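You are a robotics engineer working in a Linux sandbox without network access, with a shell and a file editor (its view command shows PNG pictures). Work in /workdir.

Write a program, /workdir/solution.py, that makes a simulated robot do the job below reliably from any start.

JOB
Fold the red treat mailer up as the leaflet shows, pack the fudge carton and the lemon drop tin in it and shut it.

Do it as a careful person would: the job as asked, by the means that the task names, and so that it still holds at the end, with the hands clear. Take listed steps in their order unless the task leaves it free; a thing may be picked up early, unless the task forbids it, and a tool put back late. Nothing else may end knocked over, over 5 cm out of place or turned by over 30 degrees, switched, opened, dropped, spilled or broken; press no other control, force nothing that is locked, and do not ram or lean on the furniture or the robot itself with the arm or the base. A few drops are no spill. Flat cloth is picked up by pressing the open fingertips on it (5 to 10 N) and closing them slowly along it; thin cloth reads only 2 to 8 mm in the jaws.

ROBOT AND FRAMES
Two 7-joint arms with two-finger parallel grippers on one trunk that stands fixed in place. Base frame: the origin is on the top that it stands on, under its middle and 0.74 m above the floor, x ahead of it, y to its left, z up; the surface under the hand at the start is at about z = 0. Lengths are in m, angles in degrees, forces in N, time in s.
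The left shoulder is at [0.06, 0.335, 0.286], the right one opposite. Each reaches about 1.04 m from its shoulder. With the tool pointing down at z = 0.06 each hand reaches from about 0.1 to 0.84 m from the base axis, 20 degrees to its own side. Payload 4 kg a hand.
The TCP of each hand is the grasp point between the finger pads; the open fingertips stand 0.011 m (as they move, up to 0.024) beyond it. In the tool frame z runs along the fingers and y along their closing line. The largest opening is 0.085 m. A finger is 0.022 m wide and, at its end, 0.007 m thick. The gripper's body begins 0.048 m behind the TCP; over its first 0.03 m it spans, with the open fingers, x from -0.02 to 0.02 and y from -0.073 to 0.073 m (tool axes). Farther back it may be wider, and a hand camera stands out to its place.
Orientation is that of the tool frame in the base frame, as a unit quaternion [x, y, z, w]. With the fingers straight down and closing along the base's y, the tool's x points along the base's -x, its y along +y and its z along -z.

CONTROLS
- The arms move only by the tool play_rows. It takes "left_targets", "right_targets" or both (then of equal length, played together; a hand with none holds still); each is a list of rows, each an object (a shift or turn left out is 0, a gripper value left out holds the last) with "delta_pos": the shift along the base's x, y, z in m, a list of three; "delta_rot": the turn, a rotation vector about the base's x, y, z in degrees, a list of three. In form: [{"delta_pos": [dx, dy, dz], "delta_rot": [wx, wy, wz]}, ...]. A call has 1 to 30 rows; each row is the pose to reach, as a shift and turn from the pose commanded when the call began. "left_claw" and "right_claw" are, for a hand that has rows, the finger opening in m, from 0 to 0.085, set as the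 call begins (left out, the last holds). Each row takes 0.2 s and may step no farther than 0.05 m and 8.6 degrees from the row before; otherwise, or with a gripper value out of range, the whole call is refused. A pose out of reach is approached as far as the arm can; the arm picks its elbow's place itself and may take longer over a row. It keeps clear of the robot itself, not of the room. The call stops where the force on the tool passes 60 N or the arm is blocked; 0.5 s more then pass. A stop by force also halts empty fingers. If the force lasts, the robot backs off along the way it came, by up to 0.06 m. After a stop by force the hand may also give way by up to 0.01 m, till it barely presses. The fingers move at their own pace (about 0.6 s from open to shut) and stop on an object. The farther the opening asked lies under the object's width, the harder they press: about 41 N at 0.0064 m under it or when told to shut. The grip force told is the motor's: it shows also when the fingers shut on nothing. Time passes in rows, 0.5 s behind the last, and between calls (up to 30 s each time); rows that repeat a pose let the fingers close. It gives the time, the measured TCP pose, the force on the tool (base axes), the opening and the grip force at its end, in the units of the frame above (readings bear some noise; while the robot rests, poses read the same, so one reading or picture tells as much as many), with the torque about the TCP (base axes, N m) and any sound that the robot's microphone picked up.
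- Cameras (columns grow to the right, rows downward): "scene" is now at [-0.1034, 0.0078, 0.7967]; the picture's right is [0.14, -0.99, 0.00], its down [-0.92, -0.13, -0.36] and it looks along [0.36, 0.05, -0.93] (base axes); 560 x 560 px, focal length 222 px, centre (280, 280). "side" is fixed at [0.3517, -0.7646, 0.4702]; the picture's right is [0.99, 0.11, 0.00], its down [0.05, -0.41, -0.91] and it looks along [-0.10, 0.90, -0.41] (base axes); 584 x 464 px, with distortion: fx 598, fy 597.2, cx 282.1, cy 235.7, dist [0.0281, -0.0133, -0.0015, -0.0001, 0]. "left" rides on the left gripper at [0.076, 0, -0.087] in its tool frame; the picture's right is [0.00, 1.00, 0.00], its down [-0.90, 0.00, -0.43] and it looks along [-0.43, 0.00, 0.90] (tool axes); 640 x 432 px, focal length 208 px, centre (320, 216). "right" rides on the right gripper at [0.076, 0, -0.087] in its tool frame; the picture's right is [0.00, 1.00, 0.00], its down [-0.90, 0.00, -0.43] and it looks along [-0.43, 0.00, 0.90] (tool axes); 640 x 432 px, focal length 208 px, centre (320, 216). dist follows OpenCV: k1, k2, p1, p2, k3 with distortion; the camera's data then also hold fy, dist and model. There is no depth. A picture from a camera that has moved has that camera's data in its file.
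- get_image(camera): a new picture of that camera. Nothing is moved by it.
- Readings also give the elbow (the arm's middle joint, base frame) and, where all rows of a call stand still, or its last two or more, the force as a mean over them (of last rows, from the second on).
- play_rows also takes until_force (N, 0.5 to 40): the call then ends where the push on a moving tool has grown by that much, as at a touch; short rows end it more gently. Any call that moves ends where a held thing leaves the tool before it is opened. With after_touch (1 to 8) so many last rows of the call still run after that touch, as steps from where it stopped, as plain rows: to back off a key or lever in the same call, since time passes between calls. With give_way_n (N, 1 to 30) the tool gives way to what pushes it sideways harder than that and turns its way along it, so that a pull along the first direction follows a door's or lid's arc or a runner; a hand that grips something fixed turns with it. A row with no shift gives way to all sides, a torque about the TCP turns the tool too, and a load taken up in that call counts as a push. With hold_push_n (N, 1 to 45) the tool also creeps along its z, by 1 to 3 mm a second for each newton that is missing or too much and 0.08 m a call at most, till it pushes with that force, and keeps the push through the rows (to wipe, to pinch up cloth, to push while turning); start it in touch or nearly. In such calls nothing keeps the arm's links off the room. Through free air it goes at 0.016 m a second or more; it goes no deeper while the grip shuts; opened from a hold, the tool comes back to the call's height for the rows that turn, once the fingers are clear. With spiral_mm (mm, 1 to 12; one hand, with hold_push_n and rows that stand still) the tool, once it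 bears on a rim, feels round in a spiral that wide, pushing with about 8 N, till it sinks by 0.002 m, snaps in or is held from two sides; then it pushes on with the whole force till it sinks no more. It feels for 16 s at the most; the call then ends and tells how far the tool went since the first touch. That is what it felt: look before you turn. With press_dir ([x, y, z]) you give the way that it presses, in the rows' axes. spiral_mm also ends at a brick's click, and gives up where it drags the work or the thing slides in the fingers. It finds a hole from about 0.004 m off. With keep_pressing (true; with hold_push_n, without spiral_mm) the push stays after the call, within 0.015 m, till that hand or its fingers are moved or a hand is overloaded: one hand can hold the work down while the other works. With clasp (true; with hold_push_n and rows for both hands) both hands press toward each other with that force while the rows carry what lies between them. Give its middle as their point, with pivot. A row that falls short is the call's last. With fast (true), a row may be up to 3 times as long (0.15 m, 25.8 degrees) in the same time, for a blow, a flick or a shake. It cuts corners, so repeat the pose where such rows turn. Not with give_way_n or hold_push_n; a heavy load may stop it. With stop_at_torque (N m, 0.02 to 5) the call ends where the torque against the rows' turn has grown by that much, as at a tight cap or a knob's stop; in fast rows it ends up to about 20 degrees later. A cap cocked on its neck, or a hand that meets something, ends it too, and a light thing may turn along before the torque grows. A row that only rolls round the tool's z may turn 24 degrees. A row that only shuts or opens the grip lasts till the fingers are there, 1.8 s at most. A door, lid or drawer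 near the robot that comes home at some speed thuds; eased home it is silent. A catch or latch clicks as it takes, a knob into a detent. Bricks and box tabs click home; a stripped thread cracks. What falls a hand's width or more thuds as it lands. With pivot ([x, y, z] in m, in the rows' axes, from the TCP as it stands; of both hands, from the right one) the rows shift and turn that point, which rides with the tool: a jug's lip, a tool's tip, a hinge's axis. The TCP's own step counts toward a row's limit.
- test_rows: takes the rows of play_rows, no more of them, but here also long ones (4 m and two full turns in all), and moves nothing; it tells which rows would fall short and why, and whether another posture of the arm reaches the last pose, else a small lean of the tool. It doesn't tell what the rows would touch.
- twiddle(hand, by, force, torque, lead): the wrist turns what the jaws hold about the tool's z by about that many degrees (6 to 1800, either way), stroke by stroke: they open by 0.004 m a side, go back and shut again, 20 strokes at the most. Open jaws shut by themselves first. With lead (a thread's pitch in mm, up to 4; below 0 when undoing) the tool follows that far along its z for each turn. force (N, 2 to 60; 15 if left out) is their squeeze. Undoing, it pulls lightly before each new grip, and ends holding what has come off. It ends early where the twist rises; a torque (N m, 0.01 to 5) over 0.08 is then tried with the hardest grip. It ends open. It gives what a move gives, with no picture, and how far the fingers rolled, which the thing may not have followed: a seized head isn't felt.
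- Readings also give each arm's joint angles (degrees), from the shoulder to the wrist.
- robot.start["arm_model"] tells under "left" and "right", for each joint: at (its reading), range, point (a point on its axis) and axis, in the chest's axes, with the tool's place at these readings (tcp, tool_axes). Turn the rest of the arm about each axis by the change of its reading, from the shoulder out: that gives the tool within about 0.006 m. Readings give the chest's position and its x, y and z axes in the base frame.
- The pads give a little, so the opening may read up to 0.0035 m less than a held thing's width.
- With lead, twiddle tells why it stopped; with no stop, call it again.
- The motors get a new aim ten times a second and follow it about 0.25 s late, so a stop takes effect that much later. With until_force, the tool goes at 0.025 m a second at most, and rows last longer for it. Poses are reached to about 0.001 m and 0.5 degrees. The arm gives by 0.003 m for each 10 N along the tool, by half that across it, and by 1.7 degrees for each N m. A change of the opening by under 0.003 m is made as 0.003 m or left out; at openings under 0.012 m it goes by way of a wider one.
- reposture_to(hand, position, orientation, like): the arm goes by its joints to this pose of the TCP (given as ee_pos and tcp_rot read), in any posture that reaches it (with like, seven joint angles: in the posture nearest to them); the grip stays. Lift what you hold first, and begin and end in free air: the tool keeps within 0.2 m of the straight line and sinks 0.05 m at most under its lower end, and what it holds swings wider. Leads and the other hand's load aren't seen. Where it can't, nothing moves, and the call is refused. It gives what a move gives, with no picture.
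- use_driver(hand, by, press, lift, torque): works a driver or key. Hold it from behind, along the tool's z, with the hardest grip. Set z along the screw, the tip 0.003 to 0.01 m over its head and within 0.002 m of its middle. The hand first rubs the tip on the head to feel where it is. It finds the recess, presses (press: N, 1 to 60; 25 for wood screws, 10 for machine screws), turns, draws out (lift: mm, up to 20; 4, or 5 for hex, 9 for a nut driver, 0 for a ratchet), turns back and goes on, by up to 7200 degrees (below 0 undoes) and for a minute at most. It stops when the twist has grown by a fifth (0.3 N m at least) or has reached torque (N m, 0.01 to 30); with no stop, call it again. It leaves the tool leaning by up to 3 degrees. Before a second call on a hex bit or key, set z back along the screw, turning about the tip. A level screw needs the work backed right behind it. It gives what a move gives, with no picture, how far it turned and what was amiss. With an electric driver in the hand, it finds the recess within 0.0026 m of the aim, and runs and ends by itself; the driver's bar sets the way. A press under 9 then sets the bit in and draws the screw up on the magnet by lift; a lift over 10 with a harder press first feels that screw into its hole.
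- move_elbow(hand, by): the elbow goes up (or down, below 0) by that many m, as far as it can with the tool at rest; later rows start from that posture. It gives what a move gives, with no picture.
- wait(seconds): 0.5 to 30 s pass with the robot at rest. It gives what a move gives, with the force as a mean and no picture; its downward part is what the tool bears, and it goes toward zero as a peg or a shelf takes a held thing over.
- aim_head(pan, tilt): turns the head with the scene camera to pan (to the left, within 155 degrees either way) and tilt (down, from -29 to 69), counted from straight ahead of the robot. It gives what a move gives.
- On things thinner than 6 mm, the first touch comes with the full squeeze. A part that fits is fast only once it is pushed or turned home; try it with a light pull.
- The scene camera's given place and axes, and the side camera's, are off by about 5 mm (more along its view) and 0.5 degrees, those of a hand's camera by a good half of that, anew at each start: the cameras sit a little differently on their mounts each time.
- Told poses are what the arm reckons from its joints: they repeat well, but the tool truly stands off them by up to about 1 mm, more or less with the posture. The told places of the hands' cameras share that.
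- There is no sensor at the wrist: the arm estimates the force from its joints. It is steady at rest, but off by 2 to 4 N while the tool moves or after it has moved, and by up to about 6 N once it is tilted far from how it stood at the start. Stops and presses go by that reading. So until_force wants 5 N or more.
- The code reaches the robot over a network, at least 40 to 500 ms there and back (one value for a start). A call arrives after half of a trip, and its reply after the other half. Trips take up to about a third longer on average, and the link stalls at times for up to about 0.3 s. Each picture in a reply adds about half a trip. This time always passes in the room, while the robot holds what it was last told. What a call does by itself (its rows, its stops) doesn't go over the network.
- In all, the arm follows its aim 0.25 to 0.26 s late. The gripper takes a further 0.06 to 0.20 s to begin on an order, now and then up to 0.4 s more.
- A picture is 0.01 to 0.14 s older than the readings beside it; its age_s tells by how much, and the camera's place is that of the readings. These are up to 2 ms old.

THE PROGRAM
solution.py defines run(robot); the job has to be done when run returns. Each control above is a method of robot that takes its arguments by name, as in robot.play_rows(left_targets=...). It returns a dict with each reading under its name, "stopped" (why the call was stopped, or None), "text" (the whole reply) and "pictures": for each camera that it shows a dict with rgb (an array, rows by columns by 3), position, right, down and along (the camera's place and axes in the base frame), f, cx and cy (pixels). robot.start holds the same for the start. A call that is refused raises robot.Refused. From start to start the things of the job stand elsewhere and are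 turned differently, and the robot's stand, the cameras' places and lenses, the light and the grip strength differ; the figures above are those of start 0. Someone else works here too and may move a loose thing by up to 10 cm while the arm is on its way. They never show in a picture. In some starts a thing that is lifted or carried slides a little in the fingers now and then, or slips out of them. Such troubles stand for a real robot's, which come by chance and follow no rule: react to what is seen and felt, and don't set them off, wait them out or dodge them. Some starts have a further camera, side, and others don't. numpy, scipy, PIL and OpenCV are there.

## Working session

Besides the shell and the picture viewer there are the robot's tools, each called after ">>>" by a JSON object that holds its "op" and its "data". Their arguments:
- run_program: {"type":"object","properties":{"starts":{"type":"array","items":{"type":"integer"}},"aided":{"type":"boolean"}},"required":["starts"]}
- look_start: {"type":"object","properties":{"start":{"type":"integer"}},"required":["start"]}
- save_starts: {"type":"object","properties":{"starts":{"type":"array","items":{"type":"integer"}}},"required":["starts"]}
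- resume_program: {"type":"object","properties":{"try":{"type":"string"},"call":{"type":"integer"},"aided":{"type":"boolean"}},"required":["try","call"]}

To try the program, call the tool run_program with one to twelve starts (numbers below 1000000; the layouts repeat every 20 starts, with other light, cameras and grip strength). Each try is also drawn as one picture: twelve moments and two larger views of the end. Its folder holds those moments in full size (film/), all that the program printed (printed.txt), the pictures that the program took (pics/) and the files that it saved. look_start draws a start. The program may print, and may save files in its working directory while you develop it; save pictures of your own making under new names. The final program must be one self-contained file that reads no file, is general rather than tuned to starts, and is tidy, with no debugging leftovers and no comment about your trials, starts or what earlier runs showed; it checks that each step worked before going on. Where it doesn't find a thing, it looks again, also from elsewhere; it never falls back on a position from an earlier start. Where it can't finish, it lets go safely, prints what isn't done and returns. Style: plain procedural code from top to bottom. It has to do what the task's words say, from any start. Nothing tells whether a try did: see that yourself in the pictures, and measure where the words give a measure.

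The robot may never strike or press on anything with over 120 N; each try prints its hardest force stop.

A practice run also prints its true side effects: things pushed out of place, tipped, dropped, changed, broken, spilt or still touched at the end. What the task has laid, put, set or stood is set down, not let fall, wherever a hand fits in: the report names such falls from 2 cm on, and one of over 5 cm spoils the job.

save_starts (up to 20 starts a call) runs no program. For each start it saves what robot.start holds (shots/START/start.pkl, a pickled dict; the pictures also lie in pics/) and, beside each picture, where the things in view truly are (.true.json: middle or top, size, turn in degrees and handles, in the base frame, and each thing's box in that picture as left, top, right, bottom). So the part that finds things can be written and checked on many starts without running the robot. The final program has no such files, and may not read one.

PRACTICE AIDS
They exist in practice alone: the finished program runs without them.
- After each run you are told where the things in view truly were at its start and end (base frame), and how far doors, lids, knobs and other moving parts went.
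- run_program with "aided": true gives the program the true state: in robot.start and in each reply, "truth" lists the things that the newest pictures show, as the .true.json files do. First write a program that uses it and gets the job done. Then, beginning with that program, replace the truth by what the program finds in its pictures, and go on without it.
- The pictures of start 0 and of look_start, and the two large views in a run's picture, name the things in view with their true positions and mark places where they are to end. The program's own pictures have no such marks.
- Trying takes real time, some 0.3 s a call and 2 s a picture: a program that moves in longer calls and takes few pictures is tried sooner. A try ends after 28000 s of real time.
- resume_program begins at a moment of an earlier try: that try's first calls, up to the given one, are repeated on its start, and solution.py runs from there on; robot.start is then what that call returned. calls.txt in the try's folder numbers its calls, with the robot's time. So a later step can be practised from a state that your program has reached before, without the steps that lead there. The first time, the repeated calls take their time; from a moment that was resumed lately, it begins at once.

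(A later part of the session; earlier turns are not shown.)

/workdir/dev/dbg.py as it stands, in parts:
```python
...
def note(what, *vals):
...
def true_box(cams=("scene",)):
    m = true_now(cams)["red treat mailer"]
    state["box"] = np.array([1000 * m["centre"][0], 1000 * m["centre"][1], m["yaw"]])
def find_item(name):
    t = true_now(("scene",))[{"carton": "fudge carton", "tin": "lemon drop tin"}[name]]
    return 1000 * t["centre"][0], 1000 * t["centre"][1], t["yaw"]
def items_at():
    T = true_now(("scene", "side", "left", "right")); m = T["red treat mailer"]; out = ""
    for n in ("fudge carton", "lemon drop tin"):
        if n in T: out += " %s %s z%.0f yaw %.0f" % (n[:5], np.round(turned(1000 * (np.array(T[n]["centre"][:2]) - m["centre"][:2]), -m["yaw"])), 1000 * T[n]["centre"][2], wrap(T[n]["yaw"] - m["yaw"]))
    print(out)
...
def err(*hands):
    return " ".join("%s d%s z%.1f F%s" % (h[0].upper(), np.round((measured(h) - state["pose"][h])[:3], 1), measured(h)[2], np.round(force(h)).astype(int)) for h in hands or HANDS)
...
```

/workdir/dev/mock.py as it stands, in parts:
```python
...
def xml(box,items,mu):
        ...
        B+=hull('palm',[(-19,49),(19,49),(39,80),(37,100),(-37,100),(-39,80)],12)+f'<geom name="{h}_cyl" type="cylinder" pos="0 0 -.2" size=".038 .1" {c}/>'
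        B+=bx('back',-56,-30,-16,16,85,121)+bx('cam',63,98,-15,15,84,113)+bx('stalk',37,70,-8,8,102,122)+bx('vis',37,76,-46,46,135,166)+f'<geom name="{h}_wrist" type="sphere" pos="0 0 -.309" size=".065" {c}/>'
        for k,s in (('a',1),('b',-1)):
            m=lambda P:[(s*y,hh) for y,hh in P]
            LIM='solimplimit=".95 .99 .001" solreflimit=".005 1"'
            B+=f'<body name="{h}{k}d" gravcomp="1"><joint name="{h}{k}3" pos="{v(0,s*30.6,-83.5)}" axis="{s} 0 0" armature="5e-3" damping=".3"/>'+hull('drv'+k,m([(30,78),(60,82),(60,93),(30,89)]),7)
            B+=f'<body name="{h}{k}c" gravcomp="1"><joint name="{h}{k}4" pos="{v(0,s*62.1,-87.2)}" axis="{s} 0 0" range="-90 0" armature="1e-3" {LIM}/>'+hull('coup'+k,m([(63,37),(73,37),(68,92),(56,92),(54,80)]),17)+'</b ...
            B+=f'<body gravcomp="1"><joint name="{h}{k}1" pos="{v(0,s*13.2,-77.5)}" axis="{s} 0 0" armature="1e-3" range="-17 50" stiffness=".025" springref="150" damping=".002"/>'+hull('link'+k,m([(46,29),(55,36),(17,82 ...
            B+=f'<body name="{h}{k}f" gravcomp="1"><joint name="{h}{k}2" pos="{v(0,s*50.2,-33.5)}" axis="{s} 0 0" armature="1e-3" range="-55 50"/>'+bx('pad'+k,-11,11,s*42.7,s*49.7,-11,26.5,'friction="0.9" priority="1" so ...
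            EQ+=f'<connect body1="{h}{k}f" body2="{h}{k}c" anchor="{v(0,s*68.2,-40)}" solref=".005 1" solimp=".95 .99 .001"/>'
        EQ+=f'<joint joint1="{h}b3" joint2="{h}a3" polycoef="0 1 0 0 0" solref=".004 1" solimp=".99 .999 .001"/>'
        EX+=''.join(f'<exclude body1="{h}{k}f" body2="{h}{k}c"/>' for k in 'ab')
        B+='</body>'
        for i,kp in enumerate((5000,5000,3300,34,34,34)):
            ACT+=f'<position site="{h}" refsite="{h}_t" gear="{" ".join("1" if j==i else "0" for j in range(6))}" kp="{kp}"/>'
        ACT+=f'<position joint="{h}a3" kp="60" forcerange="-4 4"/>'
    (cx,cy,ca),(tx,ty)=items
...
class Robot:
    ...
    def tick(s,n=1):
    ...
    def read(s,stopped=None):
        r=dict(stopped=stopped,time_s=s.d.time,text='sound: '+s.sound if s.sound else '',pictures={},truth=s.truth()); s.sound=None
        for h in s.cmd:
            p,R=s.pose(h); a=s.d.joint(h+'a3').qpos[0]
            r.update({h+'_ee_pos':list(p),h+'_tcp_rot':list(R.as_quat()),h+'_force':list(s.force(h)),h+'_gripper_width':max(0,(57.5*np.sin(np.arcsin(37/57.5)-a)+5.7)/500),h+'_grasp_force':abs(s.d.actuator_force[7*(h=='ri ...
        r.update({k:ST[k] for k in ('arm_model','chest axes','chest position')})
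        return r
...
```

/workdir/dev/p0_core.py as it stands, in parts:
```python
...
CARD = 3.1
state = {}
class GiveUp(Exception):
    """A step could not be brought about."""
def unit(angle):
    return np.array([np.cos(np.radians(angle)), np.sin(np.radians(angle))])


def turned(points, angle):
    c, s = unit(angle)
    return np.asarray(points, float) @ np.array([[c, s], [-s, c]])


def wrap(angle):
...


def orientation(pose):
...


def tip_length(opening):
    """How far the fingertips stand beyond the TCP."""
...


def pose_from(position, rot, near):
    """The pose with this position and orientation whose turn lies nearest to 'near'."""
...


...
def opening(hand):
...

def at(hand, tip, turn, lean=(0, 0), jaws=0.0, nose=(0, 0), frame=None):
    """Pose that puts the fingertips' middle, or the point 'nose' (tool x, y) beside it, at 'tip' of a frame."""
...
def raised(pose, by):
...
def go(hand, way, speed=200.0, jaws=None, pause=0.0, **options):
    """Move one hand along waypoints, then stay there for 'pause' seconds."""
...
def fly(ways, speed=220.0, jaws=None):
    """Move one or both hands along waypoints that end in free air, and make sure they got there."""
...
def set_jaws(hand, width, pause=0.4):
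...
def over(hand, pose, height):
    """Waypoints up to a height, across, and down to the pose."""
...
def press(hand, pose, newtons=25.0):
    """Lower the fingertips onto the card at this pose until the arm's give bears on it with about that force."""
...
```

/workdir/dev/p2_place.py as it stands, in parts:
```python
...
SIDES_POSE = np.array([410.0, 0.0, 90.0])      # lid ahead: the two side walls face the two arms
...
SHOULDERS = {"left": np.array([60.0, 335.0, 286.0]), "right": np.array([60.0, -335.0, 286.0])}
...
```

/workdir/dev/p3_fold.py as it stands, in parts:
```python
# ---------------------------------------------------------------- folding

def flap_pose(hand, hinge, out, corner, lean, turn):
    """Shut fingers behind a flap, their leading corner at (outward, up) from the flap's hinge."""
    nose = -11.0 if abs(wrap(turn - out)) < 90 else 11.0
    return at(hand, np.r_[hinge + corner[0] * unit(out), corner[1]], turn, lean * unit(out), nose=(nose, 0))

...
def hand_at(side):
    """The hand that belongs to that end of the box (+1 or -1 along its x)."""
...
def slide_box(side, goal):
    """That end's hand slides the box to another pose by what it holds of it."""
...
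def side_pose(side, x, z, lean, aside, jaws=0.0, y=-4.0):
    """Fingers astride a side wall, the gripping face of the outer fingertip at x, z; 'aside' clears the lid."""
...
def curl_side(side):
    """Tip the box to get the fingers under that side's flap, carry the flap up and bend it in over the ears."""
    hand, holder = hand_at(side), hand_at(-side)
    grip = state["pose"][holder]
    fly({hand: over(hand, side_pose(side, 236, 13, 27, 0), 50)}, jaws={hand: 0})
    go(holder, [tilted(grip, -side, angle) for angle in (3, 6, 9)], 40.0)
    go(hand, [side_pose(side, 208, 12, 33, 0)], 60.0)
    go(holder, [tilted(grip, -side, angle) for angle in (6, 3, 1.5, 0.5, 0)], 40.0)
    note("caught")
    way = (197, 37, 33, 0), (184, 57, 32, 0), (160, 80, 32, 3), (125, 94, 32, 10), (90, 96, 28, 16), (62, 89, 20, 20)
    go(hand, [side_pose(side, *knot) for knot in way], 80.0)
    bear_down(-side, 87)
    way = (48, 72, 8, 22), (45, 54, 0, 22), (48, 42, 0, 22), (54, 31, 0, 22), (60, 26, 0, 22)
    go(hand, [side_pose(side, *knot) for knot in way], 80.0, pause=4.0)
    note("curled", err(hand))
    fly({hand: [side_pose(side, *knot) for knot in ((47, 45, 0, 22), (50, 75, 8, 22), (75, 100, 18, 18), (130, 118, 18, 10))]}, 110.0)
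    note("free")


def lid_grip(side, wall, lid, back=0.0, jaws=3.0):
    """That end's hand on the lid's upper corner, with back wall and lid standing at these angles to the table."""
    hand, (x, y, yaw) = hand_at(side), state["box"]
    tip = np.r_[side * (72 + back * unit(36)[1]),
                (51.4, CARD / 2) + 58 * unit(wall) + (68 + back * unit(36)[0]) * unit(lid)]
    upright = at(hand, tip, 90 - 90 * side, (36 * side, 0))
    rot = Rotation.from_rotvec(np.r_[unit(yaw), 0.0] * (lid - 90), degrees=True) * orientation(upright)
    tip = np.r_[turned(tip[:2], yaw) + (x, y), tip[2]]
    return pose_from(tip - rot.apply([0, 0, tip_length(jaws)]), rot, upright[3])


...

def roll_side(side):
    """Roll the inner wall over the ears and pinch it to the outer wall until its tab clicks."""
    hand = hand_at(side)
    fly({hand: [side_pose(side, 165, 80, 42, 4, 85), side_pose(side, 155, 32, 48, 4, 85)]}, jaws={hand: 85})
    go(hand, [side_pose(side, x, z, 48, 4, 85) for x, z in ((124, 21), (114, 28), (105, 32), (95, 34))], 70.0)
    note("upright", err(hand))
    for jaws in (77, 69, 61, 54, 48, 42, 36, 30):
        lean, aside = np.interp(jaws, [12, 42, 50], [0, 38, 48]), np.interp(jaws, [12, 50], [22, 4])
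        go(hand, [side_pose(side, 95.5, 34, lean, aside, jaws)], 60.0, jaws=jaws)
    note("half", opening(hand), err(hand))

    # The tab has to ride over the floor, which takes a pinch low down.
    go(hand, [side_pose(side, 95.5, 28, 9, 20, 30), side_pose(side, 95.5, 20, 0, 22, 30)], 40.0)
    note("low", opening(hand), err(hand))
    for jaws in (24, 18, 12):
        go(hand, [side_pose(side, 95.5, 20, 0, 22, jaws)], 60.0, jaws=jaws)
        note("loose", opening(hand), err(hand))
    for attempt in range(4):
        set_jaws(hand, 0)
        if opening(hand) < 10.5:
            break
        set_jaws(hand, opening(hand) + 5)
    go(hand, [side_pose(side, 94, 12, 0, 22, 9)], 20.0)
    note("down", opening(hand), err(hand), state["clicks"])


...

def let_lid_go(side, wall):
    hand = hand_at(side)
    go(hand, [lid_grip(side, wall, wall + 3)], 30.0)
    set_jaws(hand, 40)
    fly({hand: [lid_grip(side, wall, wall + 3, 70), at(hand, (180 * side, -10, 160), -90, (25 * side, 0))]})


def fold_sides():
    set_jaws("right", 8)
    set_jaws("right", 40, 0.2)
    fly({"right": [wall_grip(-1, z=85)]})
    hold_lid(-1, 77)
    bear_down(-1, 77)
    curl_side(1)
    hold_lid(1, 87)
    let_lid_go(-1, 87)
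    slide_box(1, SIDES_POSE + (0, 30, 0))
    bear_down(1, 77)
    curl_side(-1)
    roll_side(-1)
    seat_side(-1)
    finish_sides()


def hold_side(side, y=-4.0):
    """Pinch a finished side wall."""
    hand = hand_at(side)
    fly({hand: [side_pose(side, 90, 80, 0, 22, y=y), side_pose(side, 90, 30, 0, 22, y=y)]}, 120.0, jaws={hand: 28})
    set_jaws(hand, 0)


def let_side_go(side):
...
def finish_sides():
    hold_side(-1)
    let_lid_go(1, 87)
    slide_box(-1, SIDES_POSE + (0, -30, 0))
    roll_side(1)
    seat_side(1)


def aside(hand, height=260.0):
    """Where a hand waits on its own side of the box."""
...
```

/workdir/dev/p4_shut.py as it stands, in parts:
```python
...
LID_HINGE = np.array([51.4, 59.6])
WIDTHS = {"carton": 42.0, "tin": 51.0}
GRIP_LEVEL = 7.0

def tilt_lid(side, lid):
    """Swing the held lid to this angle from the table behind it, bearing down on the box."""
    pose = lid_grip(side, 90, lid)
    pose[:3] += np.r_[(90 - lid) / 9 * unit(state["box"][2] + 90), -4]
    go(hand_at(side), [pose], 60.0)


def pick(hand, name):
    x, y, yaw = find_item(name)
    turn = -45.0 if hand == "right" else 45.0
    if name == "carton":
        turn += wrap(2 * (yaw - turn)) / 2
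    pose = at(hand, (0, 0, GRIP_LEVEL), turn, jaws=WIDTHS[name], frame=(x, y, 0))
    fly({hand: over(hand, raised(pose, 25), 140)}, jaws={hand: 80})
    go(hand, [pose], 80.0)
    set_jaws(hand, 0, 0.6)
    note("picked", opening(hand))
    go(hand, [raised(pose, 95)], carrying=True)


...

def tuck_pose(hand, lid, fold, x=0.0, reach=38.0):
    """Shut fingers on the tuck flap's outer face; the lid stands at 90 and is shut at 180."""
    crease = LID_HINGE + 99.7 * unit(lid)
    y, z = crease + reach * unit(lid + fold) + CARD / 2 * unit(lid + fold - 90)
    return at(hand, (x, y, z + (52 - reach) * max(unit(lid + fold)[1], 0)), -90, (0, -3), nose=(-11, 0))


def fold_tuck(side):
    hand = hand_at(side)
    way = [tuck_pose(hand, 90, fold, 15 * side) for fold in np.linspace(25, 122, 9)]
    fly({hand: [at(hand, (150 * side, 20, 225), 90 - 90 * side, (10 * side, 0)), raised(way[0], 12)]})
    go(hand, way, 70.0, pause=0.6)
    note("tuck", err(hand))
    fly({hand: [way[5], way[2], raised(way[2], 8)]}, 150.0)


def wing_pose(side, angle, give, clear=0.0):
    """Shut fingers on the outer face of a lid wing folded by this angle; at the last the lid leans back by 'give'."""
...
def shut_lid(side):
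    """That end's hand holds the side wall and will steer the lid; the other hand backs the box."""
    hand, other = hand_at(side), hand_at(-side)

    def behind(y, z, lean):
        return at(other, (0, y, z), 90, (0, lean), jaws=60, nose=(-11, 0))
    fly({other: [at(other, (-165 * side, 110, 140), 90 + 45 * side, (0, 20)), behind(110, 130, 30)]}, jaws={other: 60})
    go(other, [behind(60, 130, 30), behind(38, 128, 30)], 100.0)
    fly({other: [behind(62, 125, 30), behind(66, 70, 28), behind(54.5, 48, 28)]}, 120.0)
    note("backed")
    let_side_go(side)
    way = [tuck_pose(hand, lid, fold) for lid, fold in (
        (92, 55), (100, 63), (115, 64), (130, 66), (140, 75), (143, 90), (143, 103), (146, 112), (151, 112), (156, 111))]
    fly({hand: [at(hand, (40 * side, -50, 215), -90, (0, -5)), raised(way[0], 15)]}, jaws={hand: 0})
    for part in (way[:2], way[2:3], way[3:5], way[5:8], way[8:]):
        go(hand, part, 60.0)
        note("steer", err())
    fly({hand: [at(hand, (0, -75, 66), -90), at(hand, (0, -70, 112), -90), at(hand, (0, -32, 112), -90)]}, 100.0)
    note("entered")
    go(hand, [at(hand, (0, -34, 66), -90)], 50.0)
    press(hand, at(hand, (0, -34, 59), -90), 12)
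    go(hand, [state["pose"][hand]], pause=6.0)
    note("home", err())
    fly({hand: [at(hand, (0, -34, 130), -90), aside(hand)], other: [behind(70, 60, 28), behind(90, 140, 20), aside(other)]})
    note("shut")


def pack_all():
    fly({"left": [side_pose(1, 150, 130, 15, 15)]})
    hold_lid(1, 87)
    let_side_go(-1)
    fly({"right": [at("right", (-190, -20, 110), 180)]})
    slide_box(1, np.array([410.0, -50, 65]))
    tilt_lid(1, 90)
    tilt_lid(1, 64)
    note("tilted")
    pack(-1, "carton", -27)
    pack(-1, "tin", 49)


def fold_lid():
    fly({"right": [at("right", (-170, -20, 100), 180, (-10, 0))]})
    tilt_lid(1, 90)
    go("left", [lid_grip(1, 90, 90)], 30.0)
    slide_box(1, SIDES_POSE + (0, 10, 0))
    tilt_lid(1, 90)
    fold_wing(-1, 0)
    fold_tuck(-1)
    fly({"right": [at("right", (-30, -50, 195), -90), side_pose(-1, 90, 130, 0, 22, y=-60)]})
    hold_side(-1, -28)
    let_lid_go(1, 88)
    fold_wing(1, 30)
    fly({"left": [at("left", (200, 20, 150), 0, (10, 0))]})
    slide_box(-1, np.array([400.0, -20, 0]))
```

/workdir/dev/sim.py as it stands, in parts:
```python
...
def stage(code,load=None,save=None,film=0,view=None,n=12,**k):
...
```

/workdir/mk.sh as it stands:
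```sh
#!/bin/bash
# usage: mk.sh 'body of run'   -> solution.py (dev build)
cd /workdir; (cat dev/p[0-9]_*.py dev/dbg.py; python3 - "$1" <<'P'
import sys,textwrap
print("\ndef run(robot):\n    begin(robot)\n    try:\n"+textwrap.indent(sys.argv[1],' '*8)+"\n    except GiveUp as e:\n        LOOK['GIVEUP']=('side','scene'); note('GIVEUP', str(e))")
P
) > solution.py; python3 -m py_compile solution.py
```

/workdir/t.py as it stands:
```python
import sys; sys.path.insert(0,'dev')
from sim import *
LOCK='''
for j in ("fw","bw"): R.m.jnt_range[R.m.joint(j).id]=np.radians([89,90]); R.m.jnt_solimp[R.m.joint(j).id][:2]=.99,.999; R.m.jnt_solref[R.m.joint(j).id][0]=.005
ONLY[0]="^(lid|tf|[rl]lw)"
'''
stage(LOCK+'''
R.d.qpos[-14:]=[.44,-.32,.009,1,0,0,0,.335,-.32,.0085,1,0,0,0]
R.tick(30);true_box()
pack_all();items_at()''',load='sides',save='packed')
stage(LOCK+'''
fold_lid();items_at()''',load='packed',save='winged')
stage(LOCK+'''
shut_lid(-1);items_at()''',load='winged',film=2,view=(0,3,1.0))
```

```bash
cd /workdir && python3 - <<'E'
p='dev/p4_shut.py';s=open(p).read()
s=s.replace("reach=38.0):","reach=29.0):").replace("z + (52 - reach) * max(","z + 22 * max(").replace("-90, (0, -3), nose=(-11, 0))","-90, nose=(-11, 0))")
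s=s.replace("way = [tuck_pose(hand, 90, fold, 15 * side) for fold in np.linspace(25, 122, 9)]","way = [tuck_pose(hand, 90, fold, 5 * side, 33) for fold in np.linspace(25, 121, 9)]")
s=s.replace('''    fly({"right": [at("right", (-30, -50, 195), -90), side_pose(-1, 90, 130, 0, 22, y=-60)]})
    hold_side(-1, -28)
''','''    fly({"right": [at("right", (-30, -50, 200), -90), at("right", (-90, -110, 170), -90, (0, -10))]})
    go("left", [lid_grip(1, 90, 90)], 30.0)
    slide_box(1, np.array([400.0, -40, 55]))
    hold_side(-1, -21, 40, 35)
''').replace("(151, 112), (156, 111))]","(153, 112), (160, 110))]")
open(p,'w').write(s)
p='dev/p3_fold.py';s=open(p).read()
s=s.replace('''def hold_side(side, y=-4.0):''','''def hold_side(side, y=-4.0, z=30.0, aside=22.0):''').replace("[side_pose(side, 90, 80, 0, 22, y=y), side_pose(side, 90, 30, 0, 22, y=y)]","[side_pose(side, 90, 80, 0, aside, y=y - 10), side_pose(side, 90, z, 0, aside, y=y)]")
s=s.replace("np.r_[side * (72 + back","np.r_[side * (75 + back")
open(p,'w').write(s)
E
sed -i 's/^pack_all();items_at()/pack_all();items_at()/' t.py; python3 t.py | tail -22
```

```text
 386 packed  | off -0.9 -7.7 -0.4 tilt 11 lid=-14 tf=33 || Rfolb~fw:4 Lpada~rlw:6 Lpadb~rlw:7 Rpada~tin:13 Rpadb~tin:13
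 fudge [-24.   5.] z21 yaw -177 lemon [45.  8.] z29 yaw -136
real 10 s
 393 slid  | off -0.4 -0.1 -0.2 tilt 0 tf=33 || Lpada~rlw:8 Lpadb~rlw:7
 404 wing R d[ 0.6 -1.3 -1.1] z100.4 F[ 2 -4  1] | off 0.3 3.0 -1.0 tilt 0 lid=2 llw=150 tf=32 || Lpada~rlw:7 Lpadb~rlw:8 Rbkb~llw:3 Rpadb~llw:4 Rpada~llw:8
 406 wing free  | off 0.4 2.6 -0.8 tilt 0 lid=2 llw=90 tf=32 || Lpada~rlw:6 Lpadb~rlw:7 Rpada~llw:3 Rpadb~llw:1
 413 tuck R d[ 1.1 -0.2 -0.1] z167.5 F[5 0 4] | off -0.2 3.7 -1.5 tilt 0 lid=2 llw=90 tf=116 || Lpada~rlw:8 Lpadb~rlw:7
 420 slid  | off 1.0 -0.3 0.3 tilt 0 llw=90 tf=64 || Lpada~rlw:7 Lpadb~rlw:7
 442 wing L d[1.7 4.5 1.3] z109.1 F[ 8 15  5] | off -11.7 16.8 13.7 tilt 1 lid=29 llw=89 rlw=116 tf=63 || Lpada~rlw:8 Lpadb~rlw:20 Rpadb~liw:28 Rpada~low:48 Lbka~rlw:5 Lwrist~LEAFLET:2 Rb~CURL:4
 444 wing free  | off -0.6 -0.4 0.6 tilt 0 lid=12 llw=89 rlw=68 tf=63 || Rb~CURL:4 Lpadb~rlw:14 Rpada~low:44 Rpadb~liw:22 Lpada~rlw:4 Lwrist~LEAFLET:5
 449 slid  | off 0.3 -0.7 0.5 tilt 0 lid=9 llw=89 rlw=68 tf=63 || Rpada~low:16 Rpadb~liw:16
 fudge [-24.  -1.] z12 yaw -167 lemon [51. 21.] z12 yaw -127
real 16 s
 456 backed  | off 0.5 -0.7 0.4 tilt 0 lid=11 llw=89 rlw=68 tf=62 || Rpada~low:15 Rpadb~liw:18
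 462 steer L d[-0.7  0.4 -0.8] z58.7 F[0 0 0] R d[ 0.2 -0.2 -1.1] z197.1 F[ 0 -1  1] | off 0.3 -0.7 0.3 tilt 0 lid=11 llw=89 rlw=68 tf=65 || Rpada~low:10 Rpadb~liw:12
 463 steer L d[-0.7  0.4 -0.8] z58.7 F[0 0 0] R d[ 0.2  0.1 -0.9] z175.5 F[0 1 2] | off 0.3 -0.7 0.3 tilt 0 lid=24 llw=89 rlw=65 tf=69 || 
 465 steer L d[-0.7  0.4 -0.8] z58.7 F[0 0 0] R d[ 0.1 -0.1 -1.4] z130.9 F[0 0 0] | off 0.2 -0.7 0.2 tilt 0 lid=10 llw=89 rlw=66 tf=64 || 
 466 steer L d[-0.7  0.4 -0.8] z58.7 F[0 0 0] R d[ 0.1 -0.1 -1.4] z109.9 F[0 0 0] | off 0.2 -0.7 0.2 tilt 0 lid=8 llw=89 rlw=66 tf=64 || 
 467 steer L d[-0.7  0.4 -0.8] z58.7 F[0 0 0] R d[ 0.1 -0.3 -1. ] z87.8 F[ 0 -1  2] | off 0.2 -0.7 0.2 tilt 0 lid=8 llw=89 rlw=66 tf=68 || Rback~tf:2
 470 entered  | off 0.1 -0.7 0.1 tilt 0 lid=9 llw=89 rlw=66 tf=64 || Rback~tf:1
 476 GIVEUP the right hand finds nothing to press on  | off 0.1 -0.5 0.1 tilt 2 lid=11 llw=89 rlw=66 tf=91 || Rback~tf:7
real 6 s
```

```bash
cd /workdir && cat > t.py <<'E'
import sys; sys.path.insert(0,'dev')
from sim import *
LOCK='''
for j in ("fw","bw"): R.m.jnt_range[R.m.joint(j).id]=np.radians([89,90]); R.m.jnt_solimp[R.m.joint(j).id][:2]=.99,.999; R.m.jnt_solref[R.m.joint(j).id][0]=.005
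ONLY[0]="^(lid|tf|[rl]lw)"
'''
stage(LOCK+'''
def stop(side, give):
    if side>0: raise GiveUp("x")
    real(side,give)
real=fold_wing; fold_wing=stop
fold_lid()''',load='packed',save='wing1')
stage(LOCK+'''
fly({"left": [at("left", (165, 80, 108), 0, (30, 0)), wing_pose(1, 0, 30, 18)]}, jaws={"left": 0})
for a in range(0,170,18): go("left",[wing_pose(1,a,30)],70.); note("w",a,err("left"))
''',load='wing1')
E
python3 t.py | tail -11
```

```text
 436 w 0 L d[-0.7  0.4 -0.8] z120.5 F[0 0 0] | off 0.1 0.2 0.3 tilt 0 llw=89 rlw=4 tf=63 || Rpada~low:18 Rpadb~liw:28 Lbka~rlw:1
 437 w 18 L d[-0.8  0.4 -0.9] z120.4 F[0 0 0] | off 0.3 -0.3 0.1 tilt 0 lid=6 llw=89 rlw=8 tf=63 || Lbka~rlw:1 Rpada~low:16 Rpadb~liw:29
 438 w 36 L d[-0.9  0.5 -0.9] z119.9 F[-1  1  0] | off 0.3 -0.5 -0.2 tilt 0 lid=12 llw=89 rlw=15 tf=63 || Lbka~rlw:1 Rpada~low:15 Rpadb~liw:18
 439 w 54 L d[-0.8  0.7 -0.9] z116.0 F[-1  2  0] | off -0.2 -0.6 -0.2 tilt 0 lid=17 llw=89 rlw=30 tf=63 || Lbka~rlw:3 Rpada~low:15 Rpadb~liw:21
 440 w 72 L d[-0.3  1.6 -0.3] z111.6 F[1 5 1] | off -1.2 -0.5 0.1 tilt 0 lid=20 llw=89 rlw=48 tf=63 || Lbka~rlw:5 Rpada~low:15 Rpadb~liw:26 Lpada~rlw:5
 441 w 90 L d[ 0.2  1.4 -0. ] z106.9 F[3 4 2] | off -1.9 1.0 0.9 tilt 0 lid=22 llw=89 rlw=79 tf=63 || Lbka~rlw:1 Lpada~rlw:8 Rpada~low:15 Rpadb~liw:25
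 442 w 108 L d[1.  2.  0.6] z104.6 F[6 6 4] | off -2.7 2.0 1.6 tilt 0 lid=23 llw=89 rlw=100 tf=63 || Lpada~rlw:7 Rpada~low:17 Rpadb~liw:18 Lpadb~rlw:5
 443 w 126 L d[2.1 3.9 1.1] z108.4 F[ 9 14  5] | off -5.4 5.8 3.9 tilt 1 lid=24 llw=89 rlw=103 tf=63 || Lpada~rlw:4 Lpadb~rlw:16 Rpada~low:28 Rpadb~liw:22
 444 w 144 L d[2.2 4.5 1.6] z110.3 F[10 15  6] | off -8.3 12.7 9.1 tilt 2 lid=29 llw=89 rlw=112 tf=63 || Lpada~rlw:2 Lpadb~rlw:20 Rpada~low:42 Rpadb~liw:24
 445 w 162 L d[1.9 4.7 1.7] z109.4 F[ 9 16  6] | off -11.4 17.4 13.2 tilt 2 lid=29 llw=89 rlw=117 tf=62 || Lpadb~rlw:19 Rpada~low:48 Rpadb~liw:26 Rb~CURL:3
real 3 s
```

```bash
cd /workdir && python3 - <<'E'
p='dev/p4_shut.py';s=open(p).read()
a=s.index("def pick(");b=s.index("def tuck_pose")
s=s[:a]+'''def item_pose(hand, name, place):
    """Jaws astride an item on the table, the hand leaning away from its shoulder as far as the arm needs."""
    turn = np.degrees(np.arctan2(*(place[:2] - SHOULDERS[hand][:2])[::-1]))
    if name == "carton":
        turn += wrap(2 * (place[2] - turn)) / 2
    for pitch in range(0, 46, 3):
        level = max(GRIP_LEVEL, 11 * unit(pitch)[1] + 2.5)
        pose = at(hand, (0, 0, level), turn, pitch * unit(turn), jaws=WIDTHS[name], frame=(*place[:2], 0))
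        if np.linalg.norm(pose[:3] + orientation(pose).apply([0, 0, -310]) - SHOULDERS[hand]) > 270:
            break
    return pose, pitch


def pick(hand, name):
    pose, pitch = item_pose(hand, name, np.array(find_item(name)))
    fly({hand: over(hand, raised(pose, 25), 120)}, jaws={hand: 80})
    go(hand, [pose], 80.0)
    set_jaws(hand, 0, 0.6)
    note("picked", opening(hand), pitch)
    go(hand, [raised(pose, 85)], carrying=True)
    return pitch


def pack(side, name, x):
    hand = hand_at(side)
    pitch = pick(hand, name)

    def spot(x, z):
        return at(hand, (x, -3, z), 90 - 90 * side, (pitch * side, 0), jaws=WIDTHS[name])
    go(hand, [spot(150 * side, 90), spot(x, 90), spot(x, 30)], carrying=True)
    go(hand, [spot(x, 11)], 20.0, until_force=6)
    note("lowered", err())
    go(hand, [raised(state["pose"][hand], 2)], 20.0, jaws=WIDTHS[name] + 6, pause=0.4)
    fly({hand: [spot(x, 90)]})
    note("packed", err())


'''+s[b:]
open(p,'w').write(s)
E
./mk.sh 'state["box"]=np.array([408.,-31,90]);ONLY[0]="^(bw|lid|tf|[rl]lw)";state["clicks"]=0
# friction of the fingertips on card
P=at("left",(25,-15,3.1),-90,(0,-10),nose=(11,0))
fly({"left":[raised(P,80),raised(P,10)]})
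d=press("left",P,30); note("pressed",err("left"))
for dx in (8,16,24,32):
    go("left",[raised(at("left",(25-dx,-15,3.1),-90,(0,-10),nose=(11,0)),-d)],20.0,pause=0.4); note("drag",err("left"))
fly({"left":[raised(state["pose"]["left"],40),raised(P,90)]})
for k in ("tilted","lowered","packed","picked"): LOOK[k]=("side",)
pack_all(); items_at()'
```

```text
(no output)
```

>>> {"op": "resume_program", "data": {"try": "050_start13", "call": 188, "aided": true}}

```text
start 13: the program ran to its end; ended at 367 s after 12 calls; force stops 0; side effects: treat box is still touched; treat box left side is still touched; treat box left inner is still touched; picture: runs/051_start13/film.png
truly, at the start (base frame, m): red treat mailer middle [0.36, -0.087, 0.002], turned -29.0 degrees; fudge carton middle [0.44, -0.376, 0.009], turned -93.0 degrees; red treat mailer inside top [0.362, -0.084, 0.003], turned -29.0 degrees; lemon drop tin middle [0.256, -0.338, 0.009], turned -63.0 degrees; red treat mailer back wall middle [0.399, -0.017, 0.002], turned to -0.0 degrees (shut 90.0, open 0.0); red treat mailer front wall middle [0.321, -0.157, 0.002], turned to 0.0 degrees (shut 90.0, open 0.0); red treat mailer left back ear middle [0.3, 0.037, 0.002], turned to 0.0 degrees (shut 90.0, open 0.0); red treat mailer left outer wall middle [0.253, -0.027, 0.002], turned to -0.0 degrees (shut 90.0, open 0.0); red treat mailer right back ear middle [0.497, -0.073, 0.002], turned to 0.0 degrees (shut 90.0, open 0.0); red treat mailer lid middle [0.438, 0.052, 0.002], turned to -0.0 degrees (shut 90.0, open 0.0); red treat mailer right outer wall middle [0.467, -0.147, 0.002], turned to -0.0 degrees (shut 90.0, open 0.0); red treat mailer left wall top middle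 [0.225, -0.011, 0.002], turned to -0.0 degrees (shut 90.0, open 0.0); red treat mailer left front ear middle [0.223, -0.101, 0.002], turned to -0.0 degrees (shut 90.0, open 0.0); red treat mailer left lid wing middle [0.348, 0.103, 0.002], turned to 0.0 degrees (shut 90.0, open 0.0); red treat mailer right front ear middle [0.419, -0.211, 0.002], turned to -0.0 degrees (shut 90.0, open 0.0); red treat mailer right wall top middle [0.495, -0.163, 0.002], turned to -0.0 degrees (shut 90.0, open 0.0)
truly, at the end (base frame, m): red treat mailer middle [0.411, -0.04, 0.008], turned 89.0 degrees; fudge carton middle [0.44, -0.376, 0.009], turned -93.0 degrees; red treat mailer inside top [0.407, -0.04, 0.009], turned 89.0 degrees; lemon drop tin middle [0.256, -0.338, 0.009], turned -63.0 degrees; red treat mailer left wall top middle [0.409, -0.131, 0.064], turned to 93.5 degrees (shut 90.0, open 0.0); red treat mailer left front ear middle [0.439, -0.131, 0.035], turned to 89.4 degrees (shut 90.0, open 0.0); red treat mailer left inner wall middle [0.41, -0.127, 0.036], turned to 86.9 degrees (shut 90.0, open 0.0); red treat mailer left outer wall middle [0.41, -0.134, 0.036], turned to 89.6 degrees (shut 90.0, open 0.0); red treat mailer front wall middle [0.463, -0.041, 0.037], turned to 89.4 degrees (shut 90.0, open 0.0); red treat mailer left back ear middle [0.38, -0.13, 0.034], turned to 89.4 degrees (shut 90.0, open 0.0); red treat mailer back wall middle [0.359, -0.04, 0.037], turned to 89.4 degrees (shut 90.0, open 0.0); red treat mailer right inner wall middle [0.412, 0.046, 0.038], turned to 84.8 degrees (shut 90.0, open 0.0); red treat mailer right front ear middle [0.442, 0.049, 0.037], turned to 89.4 degrees (shut 90.0, open 0.0); red treat mailer right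 outer wall middle [0.412, 0.053, 0.038], turned to 89.5 degrees (shut 90.0, open 0.0); red treat mailer right wall top middle [0.412, 0.049, 0.067], turned to 94.5 degrees (shut 90.0, open 0.0); red treat mailer right back ear middle [0.383, 0.05, 0.037], turned to 89.4 degrees (shut 90.0, open 0.0)
truly, parts that move: red treat mailer back wall turns from 90 (shut) to 0 (open) degrees: -0 at the start, -0 to 89.4 on the way, 89.4 at the end; red treat mailer front wall turns from 90 (shut) to 0 (open) degrees: 0 at the start, 0 to 89.5 on the way, 89.4 at the end; red treat mailer left back ear turns from 90 (shut) to 0 (open) degrees: 0 at the start, 0 to 90.2 on the way, 89.4 at the end; red treat mailer left outer wall turns from 90 (shut) to 0 (open) degrees: -0 at the start, -0 to 90.5 on the way, 89.6 at the end; red treat mailer right back ear turns from 90 (shut) to 0 (open) degrees: 0 at the start, 0 to 90.2 on the way, 89.4 at the end; red treat mailer lid turns from 90 (shut) to 0 (open) degrees: -0 at the start, -0 to 4.8 on the way, 0.7 at the end; red treat mailer right outer wall turns from 90 (shut) to 0 (open) degrees: -0 at the start, -0 to 90.5 on the way, 89.5 at the end; red treat mailer left wall top turns from 90 (shut) to 0 (open) degrees: -0 at the start, -0 to 98.8 on the way, 93.5 at the end
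 357 pressed L d[ 1.1 -0.7 13. ] z27.8 F[-3  5 23]
 358 drag L d[ 2.2  4.4 12.9] z27.7 F[-4 13 27]
 359 drag L d[ 3.7  6.8 12.7] z27.5 F[-1 16 24]
 361 drag L d[ 4.6 11.1 12.8] z27.6 F[-3 23 29]
 362 drag L d[ 5.2 15.3 12.7] z27.5 F[-3 30 29]
 367 GIVEUP the left hand does not get to its place | off -9.0 -3.0 -1.0 tilt 1 bw=89
```

```bash
cd /workdir && python3 - <<'E'
p='dev/p3_fold.py';s=open(p).read()
a=s.index("def lid_grip(");b=s.index("def roll_side")
s=s[:a]+'''def lid_grip(side, wall, lid, back=0.0, grip=CORNER):
    """That end's hand on the lid, with back wall and lid standing at these angles to the table."""
    hand, (x, y, yaw), (out, up, lean) = hand_at(side), state["box"], grip
    tip = np.r_[side * (out + back * unit(lean)[1]),
                (51.4, CARD / 2) + 58 * unit(wall) + (up + back * unit(lean)[0]) * unit(lid)]
    upright = at(hand, tip, 90 - 90 * side, (lean * side, 0))
    rot = Rotation.from_rotvec(np.r_[unit(yaw), 0.0] * (lid - 90), degrees=True) * orientation(upright)
    tip = np.r_[turned(tip[:2], yaw) + (x, y), tip[2]]
    return pose_from(tip - rot.apply([0, 0, tip_length(CARD)]), rot, upright[3])


def hold_lid(side, wall, lid, grip=CORNER):
    """Take the lid with that end's hand."""
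    hand = hand_at(side)
    fly({hand: [at(hand, (165 * side, 10, 180), 90 - 90 * side, (30 * side, 0)), lid_grip(side, wall, lid, 75, grip)]},
        jaws={hand: 70 if grip == CORNER else 85})
    go(hand, [lid_grip(side, wall, lid, 0, grip)], 100.0)
    set_jaws(hand, 0, 0.6)
    note("lid gripped", opening(hand), err(hand))


def bear_down(side, wall, lid, grip=CORNER, by=3.0):
    """Bring wall and held lid to these angles, and by the lid press the box onto the table."""
    pose = lid_grip(side, wall, lid, 0, grip)
    pose[:3] += np.r_[max(wall - lid, 0) / 12 * unit(state["box"][2] + 90), -by]
    go(hand_at(side), [pose], 45.0)
    note("borne", err(hand_at(side)))


'''+s[b:]
a=s.index("def let_lid_go(");b=s.index("def fold_sides")
s=s[:a]+'''def let_lid_go(side, wall, lid, grip=CORNER):
    hand = hand_at(side)
    go(hand, [lid_grip(side, wall, lid, 0, grip)], 30.0)
    set_jaws(hand, 40 if grip == CORNER else 85)
    fly({hand: [lid_grip(side, wall, lid, 70, grip), at(hand, (180 * side, 10, 180), 90 - 90 * side, (25 * side, 0))]})


'''+s[b:]
s=s.replace("hold_lid(-1, 77)","hold_lid(-1, 77, 82)").replace("hold_lid(1, 87)","hold_lid(1, 87, 92)").replace("bear_down(-1, 77)","bear_down(-1, 77, 84)").replace("bear_down(1, 77)","bear_down(1, 77, 84)").replace("bear_down(-side, 87)","bear_down(-side, 87, 92)").replace("let_lid_go(-1, 87)","let_lid_go(-1, 87, 90)").replace("let_lid_go(1, 87)","let_lid_go(1, 87, 90)")
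s=s.replace("# ---------------------------------------------------------------- folding\n","""# ---------------------------------------------------------------- folding

# Grips on the lid: the fingertips' way out from its middle and up from its crease, and the hand's outward lean.
CORNER = (72.0, 68.0, 36.0)
TOP = (55.0, 80.0, 25.0)
""")
open(p,'w').write(s)

p='dev/p4_shut.py';s=open(p).read()
a=s.index("def tilt_lid(");b=s.index("def item_pose");s=s[:a]+s[b:]
a=s.index("def tuck_pose(")
s=s[:a]+'''def wing_pose(side, angle, clear=0.0):
    """Shut fingers on the outer face of a lid wing that is folded by this angle."""
    lean = (np.interp(angle, [30, 110], [35, 50]) * side, np.interp(angle, [0, 110], [0, -22]))
    along, normal = np.r_[unit(-angle) * (side, 1), 0], np.r_[unit(90 - angle) * (side, 1), 0]
    facing = orientation([0, 0, 0, 90 - 90 * side, *lean]).inv().apply(normal)
    thick = max(np.abs(facing[:2]) @ (11, 7), np.abs(facing[:2]) @ (10, 12) + 6.5 * facing[2])
    spot = np.interp(angle, [40, 100, 150], [36, 27, 32]) * along + (thick + CARD / 2 + clear) * normal
    return at(hand_at(side), spot + (82.0 * side, 51.4, 103), 90 - 90 * side, lean)


def fold_wing(side):
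    """Sweep the wing round, well past square, so that it springs back to square."""
    hand = hand_at(side)

    def outside(y):
        return at(hand, (165 * side, y, 106), 90 - 90 * side, (30 * side, 0))
    fly({hand: [outside(30), outside(78), wing_pose(side, 0, 16)]}, jaws={hand: 0})
    go(hand, [wing_pose(side, angle) for angle in np.linspace(0, 164, 14)], 70.0, pause=3.0)
    note("wing", err())
    fly({hand: [wing_pose(side, 130), wing_pose(side, 105), wing_pose(side, 80, 8), outside(20)]}, 150.0)
    note("wing free")


def tuck_pose(hand, lid, fold):
    """Shut fingers on the tuck flap, on its tip while it points upward; the lid stands at 90 and is shut at 180."""
    along = unit(lid + fold)
    spot = LID_HINGE + 99.7 * unit(lid) + CARD / 2 * unit(lid + fold - 90)
    spot += 52 * along + (15, 0) if along[1] > 0 else 37 * along
    return at(hand, (0, *spot), -90, nose=(-11, 0))


def shut_lid(side):
    """That end's hand backs the box while a fingertip of the other steers the tuck flap in behind the front wall."""
    back, hand = hand_at(side), hand_at(-side)

    def behind(y, z):
        return at(back, (0, y, z), 90, (0, 28), jaws=60, nose=(-11, 0))
    way = [tuck_pose(hand, lid, fold) for lid, fold in (
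        (97, 10), (97, 24), (110, 26), (125, 30), (140, 40), (148, 52), (149, 70), (146, 90), (144, 103), (146, 112), (151, 112), (157, 111))]
    way[0] = raised(way[1], 15)
    fly({back: [at(back, (150 * side, 120, 150), 90 - 45 * side, (10 * side, 20)), behind(100, 80), behind(54, 48)],
         hand: [at(hand, (0, -100, 235), -90), way[0]]}, jaws={back: 60, hand: 0})
    note("backed")
    for part in (way[:3], way[3:5], way[5:7], way[7:10], way[10:]):
        go(hand, part, 60.0)
        note("steer", err())
    fly({hand: [at(hand, (0, -72, 68), -90), at(hand, (0, -70, 112), -90), at(hand, (0, -32, 112), -90)]}, 100.0)
    note("entered")
    go(hand, [at(hand, (0, -34, 66), -90)], 50.0)
    press(hand, at(hand, (0, -34, 59), -90), 12)
    go(hand, [state["pose"][hand]], pause=6.0)
    note("home", err())
    fly({hand: [at(hand, (0, -34, 130), -90), aside(hand)], back: [behind(70, 60), behind(90, 140), aside(back)]})
    note("shut")


def pack_all(side):
    """That end's hand packs the items while the other holds the lid back."""
    hand, holder = hand_at(side), hand_at(-side)
    fly({holder: [side_pose(-side, 150, 130, 15, 15)]})
    hold_lid(-side, 89.5, 90)
    let_side_go(side)
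    fly({hand: [at(hand, (170 * side, -20, 100), 90 - 90 * side)]})
    slide_box(-side, np.array([410.0, 50 * side, 90 + 25 * side]))
    bear_down(-side, 89.5, 90, by=4)
    bear_down(-side, 89.5, 64, by=4)
    pack(side, "carton", 27 * side)
    pack(side, "tin", -49 * side)
    fly({hand: [at(hand, (170 * side, -20, 100), 90 - 90 * side, (10 * side, 0))]})
    bear_down(-side, 89.5, 90, by=0)


def fold_wings(side):
    slide_box(-side, SIDES_POSE + (0, -20 * side, 0))
    bear_down(-side, 89.5, 90, by=4)
    fold_wing(side)
    bear_down(-side, 89.5, 90, by=0)
    hold_lid(side, 89.5, 90, TOP)
    let_lid_go(-side, 89.5, 90)
    slide_box(side, SIDES_POSE + (0, 20 * side, 0))
    bear_down(side, 89.5, 90, TOP, 4)
    fold_wing(-side)
    bear_down(side, 89.5, 90, TOP, 0)
    fly({hand_at(-side): [raised(state["pose"][hand_at(-side)], 100), aside(hand_at(-side))]})
    slide_box(side, np.array([395.0, -20 * side, 90 - 90 * side]))
    let_lid_go(side, 89.5, 97, TOP)
'''
open(p,'w').write(s)
E
sed -i 's/friction="0.9"/friction="1.0"/' dev/mock.py
cat > t.py <<'E'
import sys; sys.path.insert(0,'dev')
from sim import *
LOCK='''
for j in ("fw","bw"): R.m.jnt_range[R.m.joint(j).id]=np.radians([89,90]); R.m.jnt_solimp[R.m.joint(j).id][:2]=.99,.999; R.m.jnt_solref[R.m.joint(j).id][0]=.005
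ONLY[0]="^(lid|tf|[rl]lw)"
'''
with __import__('contextlib').redirect_stdout(None): stage(LOCK+'''
R.d.qpos[-14:]=[.44,-.32,.009,1,0,0,0,.335,-.32,.0085,1,0,0,0]
R.tick(30);true_box()
pack_all(-1);items_at()''',load='sides',save='packed')
stage(LOCK+'''
fold_wings(-1);items_at()''',load='packed',save='winged')
stage(LOCK+'''
shut_lid(-1);items_at()''',load='winged',film=2,view=(0,3,1.0))
E
python3 t.py
```

```text
 394 slid  | off -0.3 -0.7 -0.3 tilt 0 tf=33 || Lpada~rlw:5 Lpadb~rlw:5
 395 borne L d[-0.3  0.4  3.3] z146.4 F[ 0 -2 14] | off -0.3 -0.6 -0.3 tilt 0 tf=33 || Lpada~rlw:5 Lpadb~rlw:5
 404 wing L d[-1.   0.9  3.9] z147.0 F[-4  0 16] R d[ 0.6 -1.  -0.8] z116.1 F[ 2 -4  1] | off -0.0 2.1 -1.0 tilt 1 lid=2 llw=155 tf=32 || Lpada~rlw:5 Lpadb~rlw:6 Rbkb~llw:2 Rpadb~llw:4 Rpada~llw:8
 406 wing free  | off 0.6 0.9 -0.2 tilt 0 llw=93 tf=32 || Lpada~rlw:5 Lpadb~rlw:6 Rpada~llw:3
 407 borne L d[-0.6  0.2  0.2] z147.3 F[-2  0  3] | off 0.9 0.5 -0.3 tilt 0 llw=93 tf=32 || Lpada~rlw:4 Lpadb~rlw:6
 412 lid gripped 6.3 R d[ 0.4 -0.5 -0.7] z160.7 F[ 1 -2  2] | off 0.8 0.3 -0.4 tilt 0 llw=93 tf=14 || Lpada~rlw:5 Lpadb~rlw:5 Rlinkb~tf:3 Rb~CURL:14
 417 slid  | off 3.5 -0.1 0.2 tilt 0 llw=93 tf=2 || Rb~CURL:11 Rlinkb~tf:2 Lpada~rlw:4 Lpadb~rlw:5
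 418 borne R d[-0.   0.2  3.1] z160.5 F[-1  4 16] | off 3.5 0.0 0.2 tilt 0 llw=93 tf=2 || 
 427 wing L d[ 0.3  1.  -0.2] z116.7 F[2 3 0] R d[-0.6 -0.1  3.1] z160.6 F[-3  2 16] | off 2.3 2.5 0.8 tilt 0 lid=2 llw=93 rlw=157 || Lbka~rlw:2 Lpada~rlw:4 Lpadb~rlw:8 Lbkb~rlw:1
 429 wing free  | off 1.4 1.4 0.2 tilt 0 lid=2 llw=93 rlw=94 || Lpadb~rlw:3
 430 borne R d[-0.2  0.  -0.6] z160.9 F[-1  1  2] | off 1.1 1.0 0.2 tilt 0 lid=2 llw=93 rlw=94 || 
 439 slid  | off 0.6 0.1 -0.2 tilt 0 llw=93 rlw=94 || 
 443 GIVEUP a hand was stopped on its way: force  | off 0.8 0.0 -0.1 tilt 0 lid=4 llw=93 rlw=94 tf=20 || Rlinkb~tf:1 Rq6~LIMIT:14 Rcam~LEAFLET:42
real 11 s
 449 backed  | off 0.9 -0.4 0.1 tilt 0 lid=3 llw=93 rlw=94 tf=20 || Rcam~LEAFLET:10 Rq4~LIMIT:131
 451 steer L d[-0.  0. -0.] z214.5 F[0 0 0] R d[ 0.   0.1 -0.1] z59.4 F[0 0 0] | off 1.0 -0.2 0.1 tilt 0 lid=4 llw=93 rlw=94 tf=36 || 
 453 steer L d[ 0.  0. -0.] z149.3 F[0 0 0] R d[ 0.   0.1 -0.1] z59.4 F[0 0 0] | off 1.0 -0.2 0.2 tilt 0 lid=2 llw=93 rlw=94 tf=36 || 
 455 steer L d[ 0.  0. -0.] z112.9 F[0 0 0] R d[ 0.   0.1 -0.1] z59.4 F[0 0 0] | off 1.1 -0.1 0.3 tilt 0 llw=93 rlw=94 tf=36 || 
 457 steer L d[-0.  0. -0.] z103.5 F[0 0 0] R d[ 0.   0.1 -0.1] z59.4 F[0 0 0] | off 1.1 -0.1 0.2 tilt 0 llw=93 rlw=94 tf=36 || 
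 458 steer L d[-0.  0. -0.] z85.6 F[0 0 0] R d[ 0.   0.1 -0.1] z59.4 F[0 0 0] | off 1.1 -0.2 0.3 tilt 0 llw=93 rlw=94 tf=36 || 
 460 entered  | off 1.1 -0.2 0.3 tilt 0 llw=93 rlw=94 tf=36 || 
 466 GIVEUP the left hand finds nothing to press on  | off 1.1 -0.1 0.3 tilt 0 lid=-2 llw=93 rlw=94 tf=35 || 
real 4 s
```

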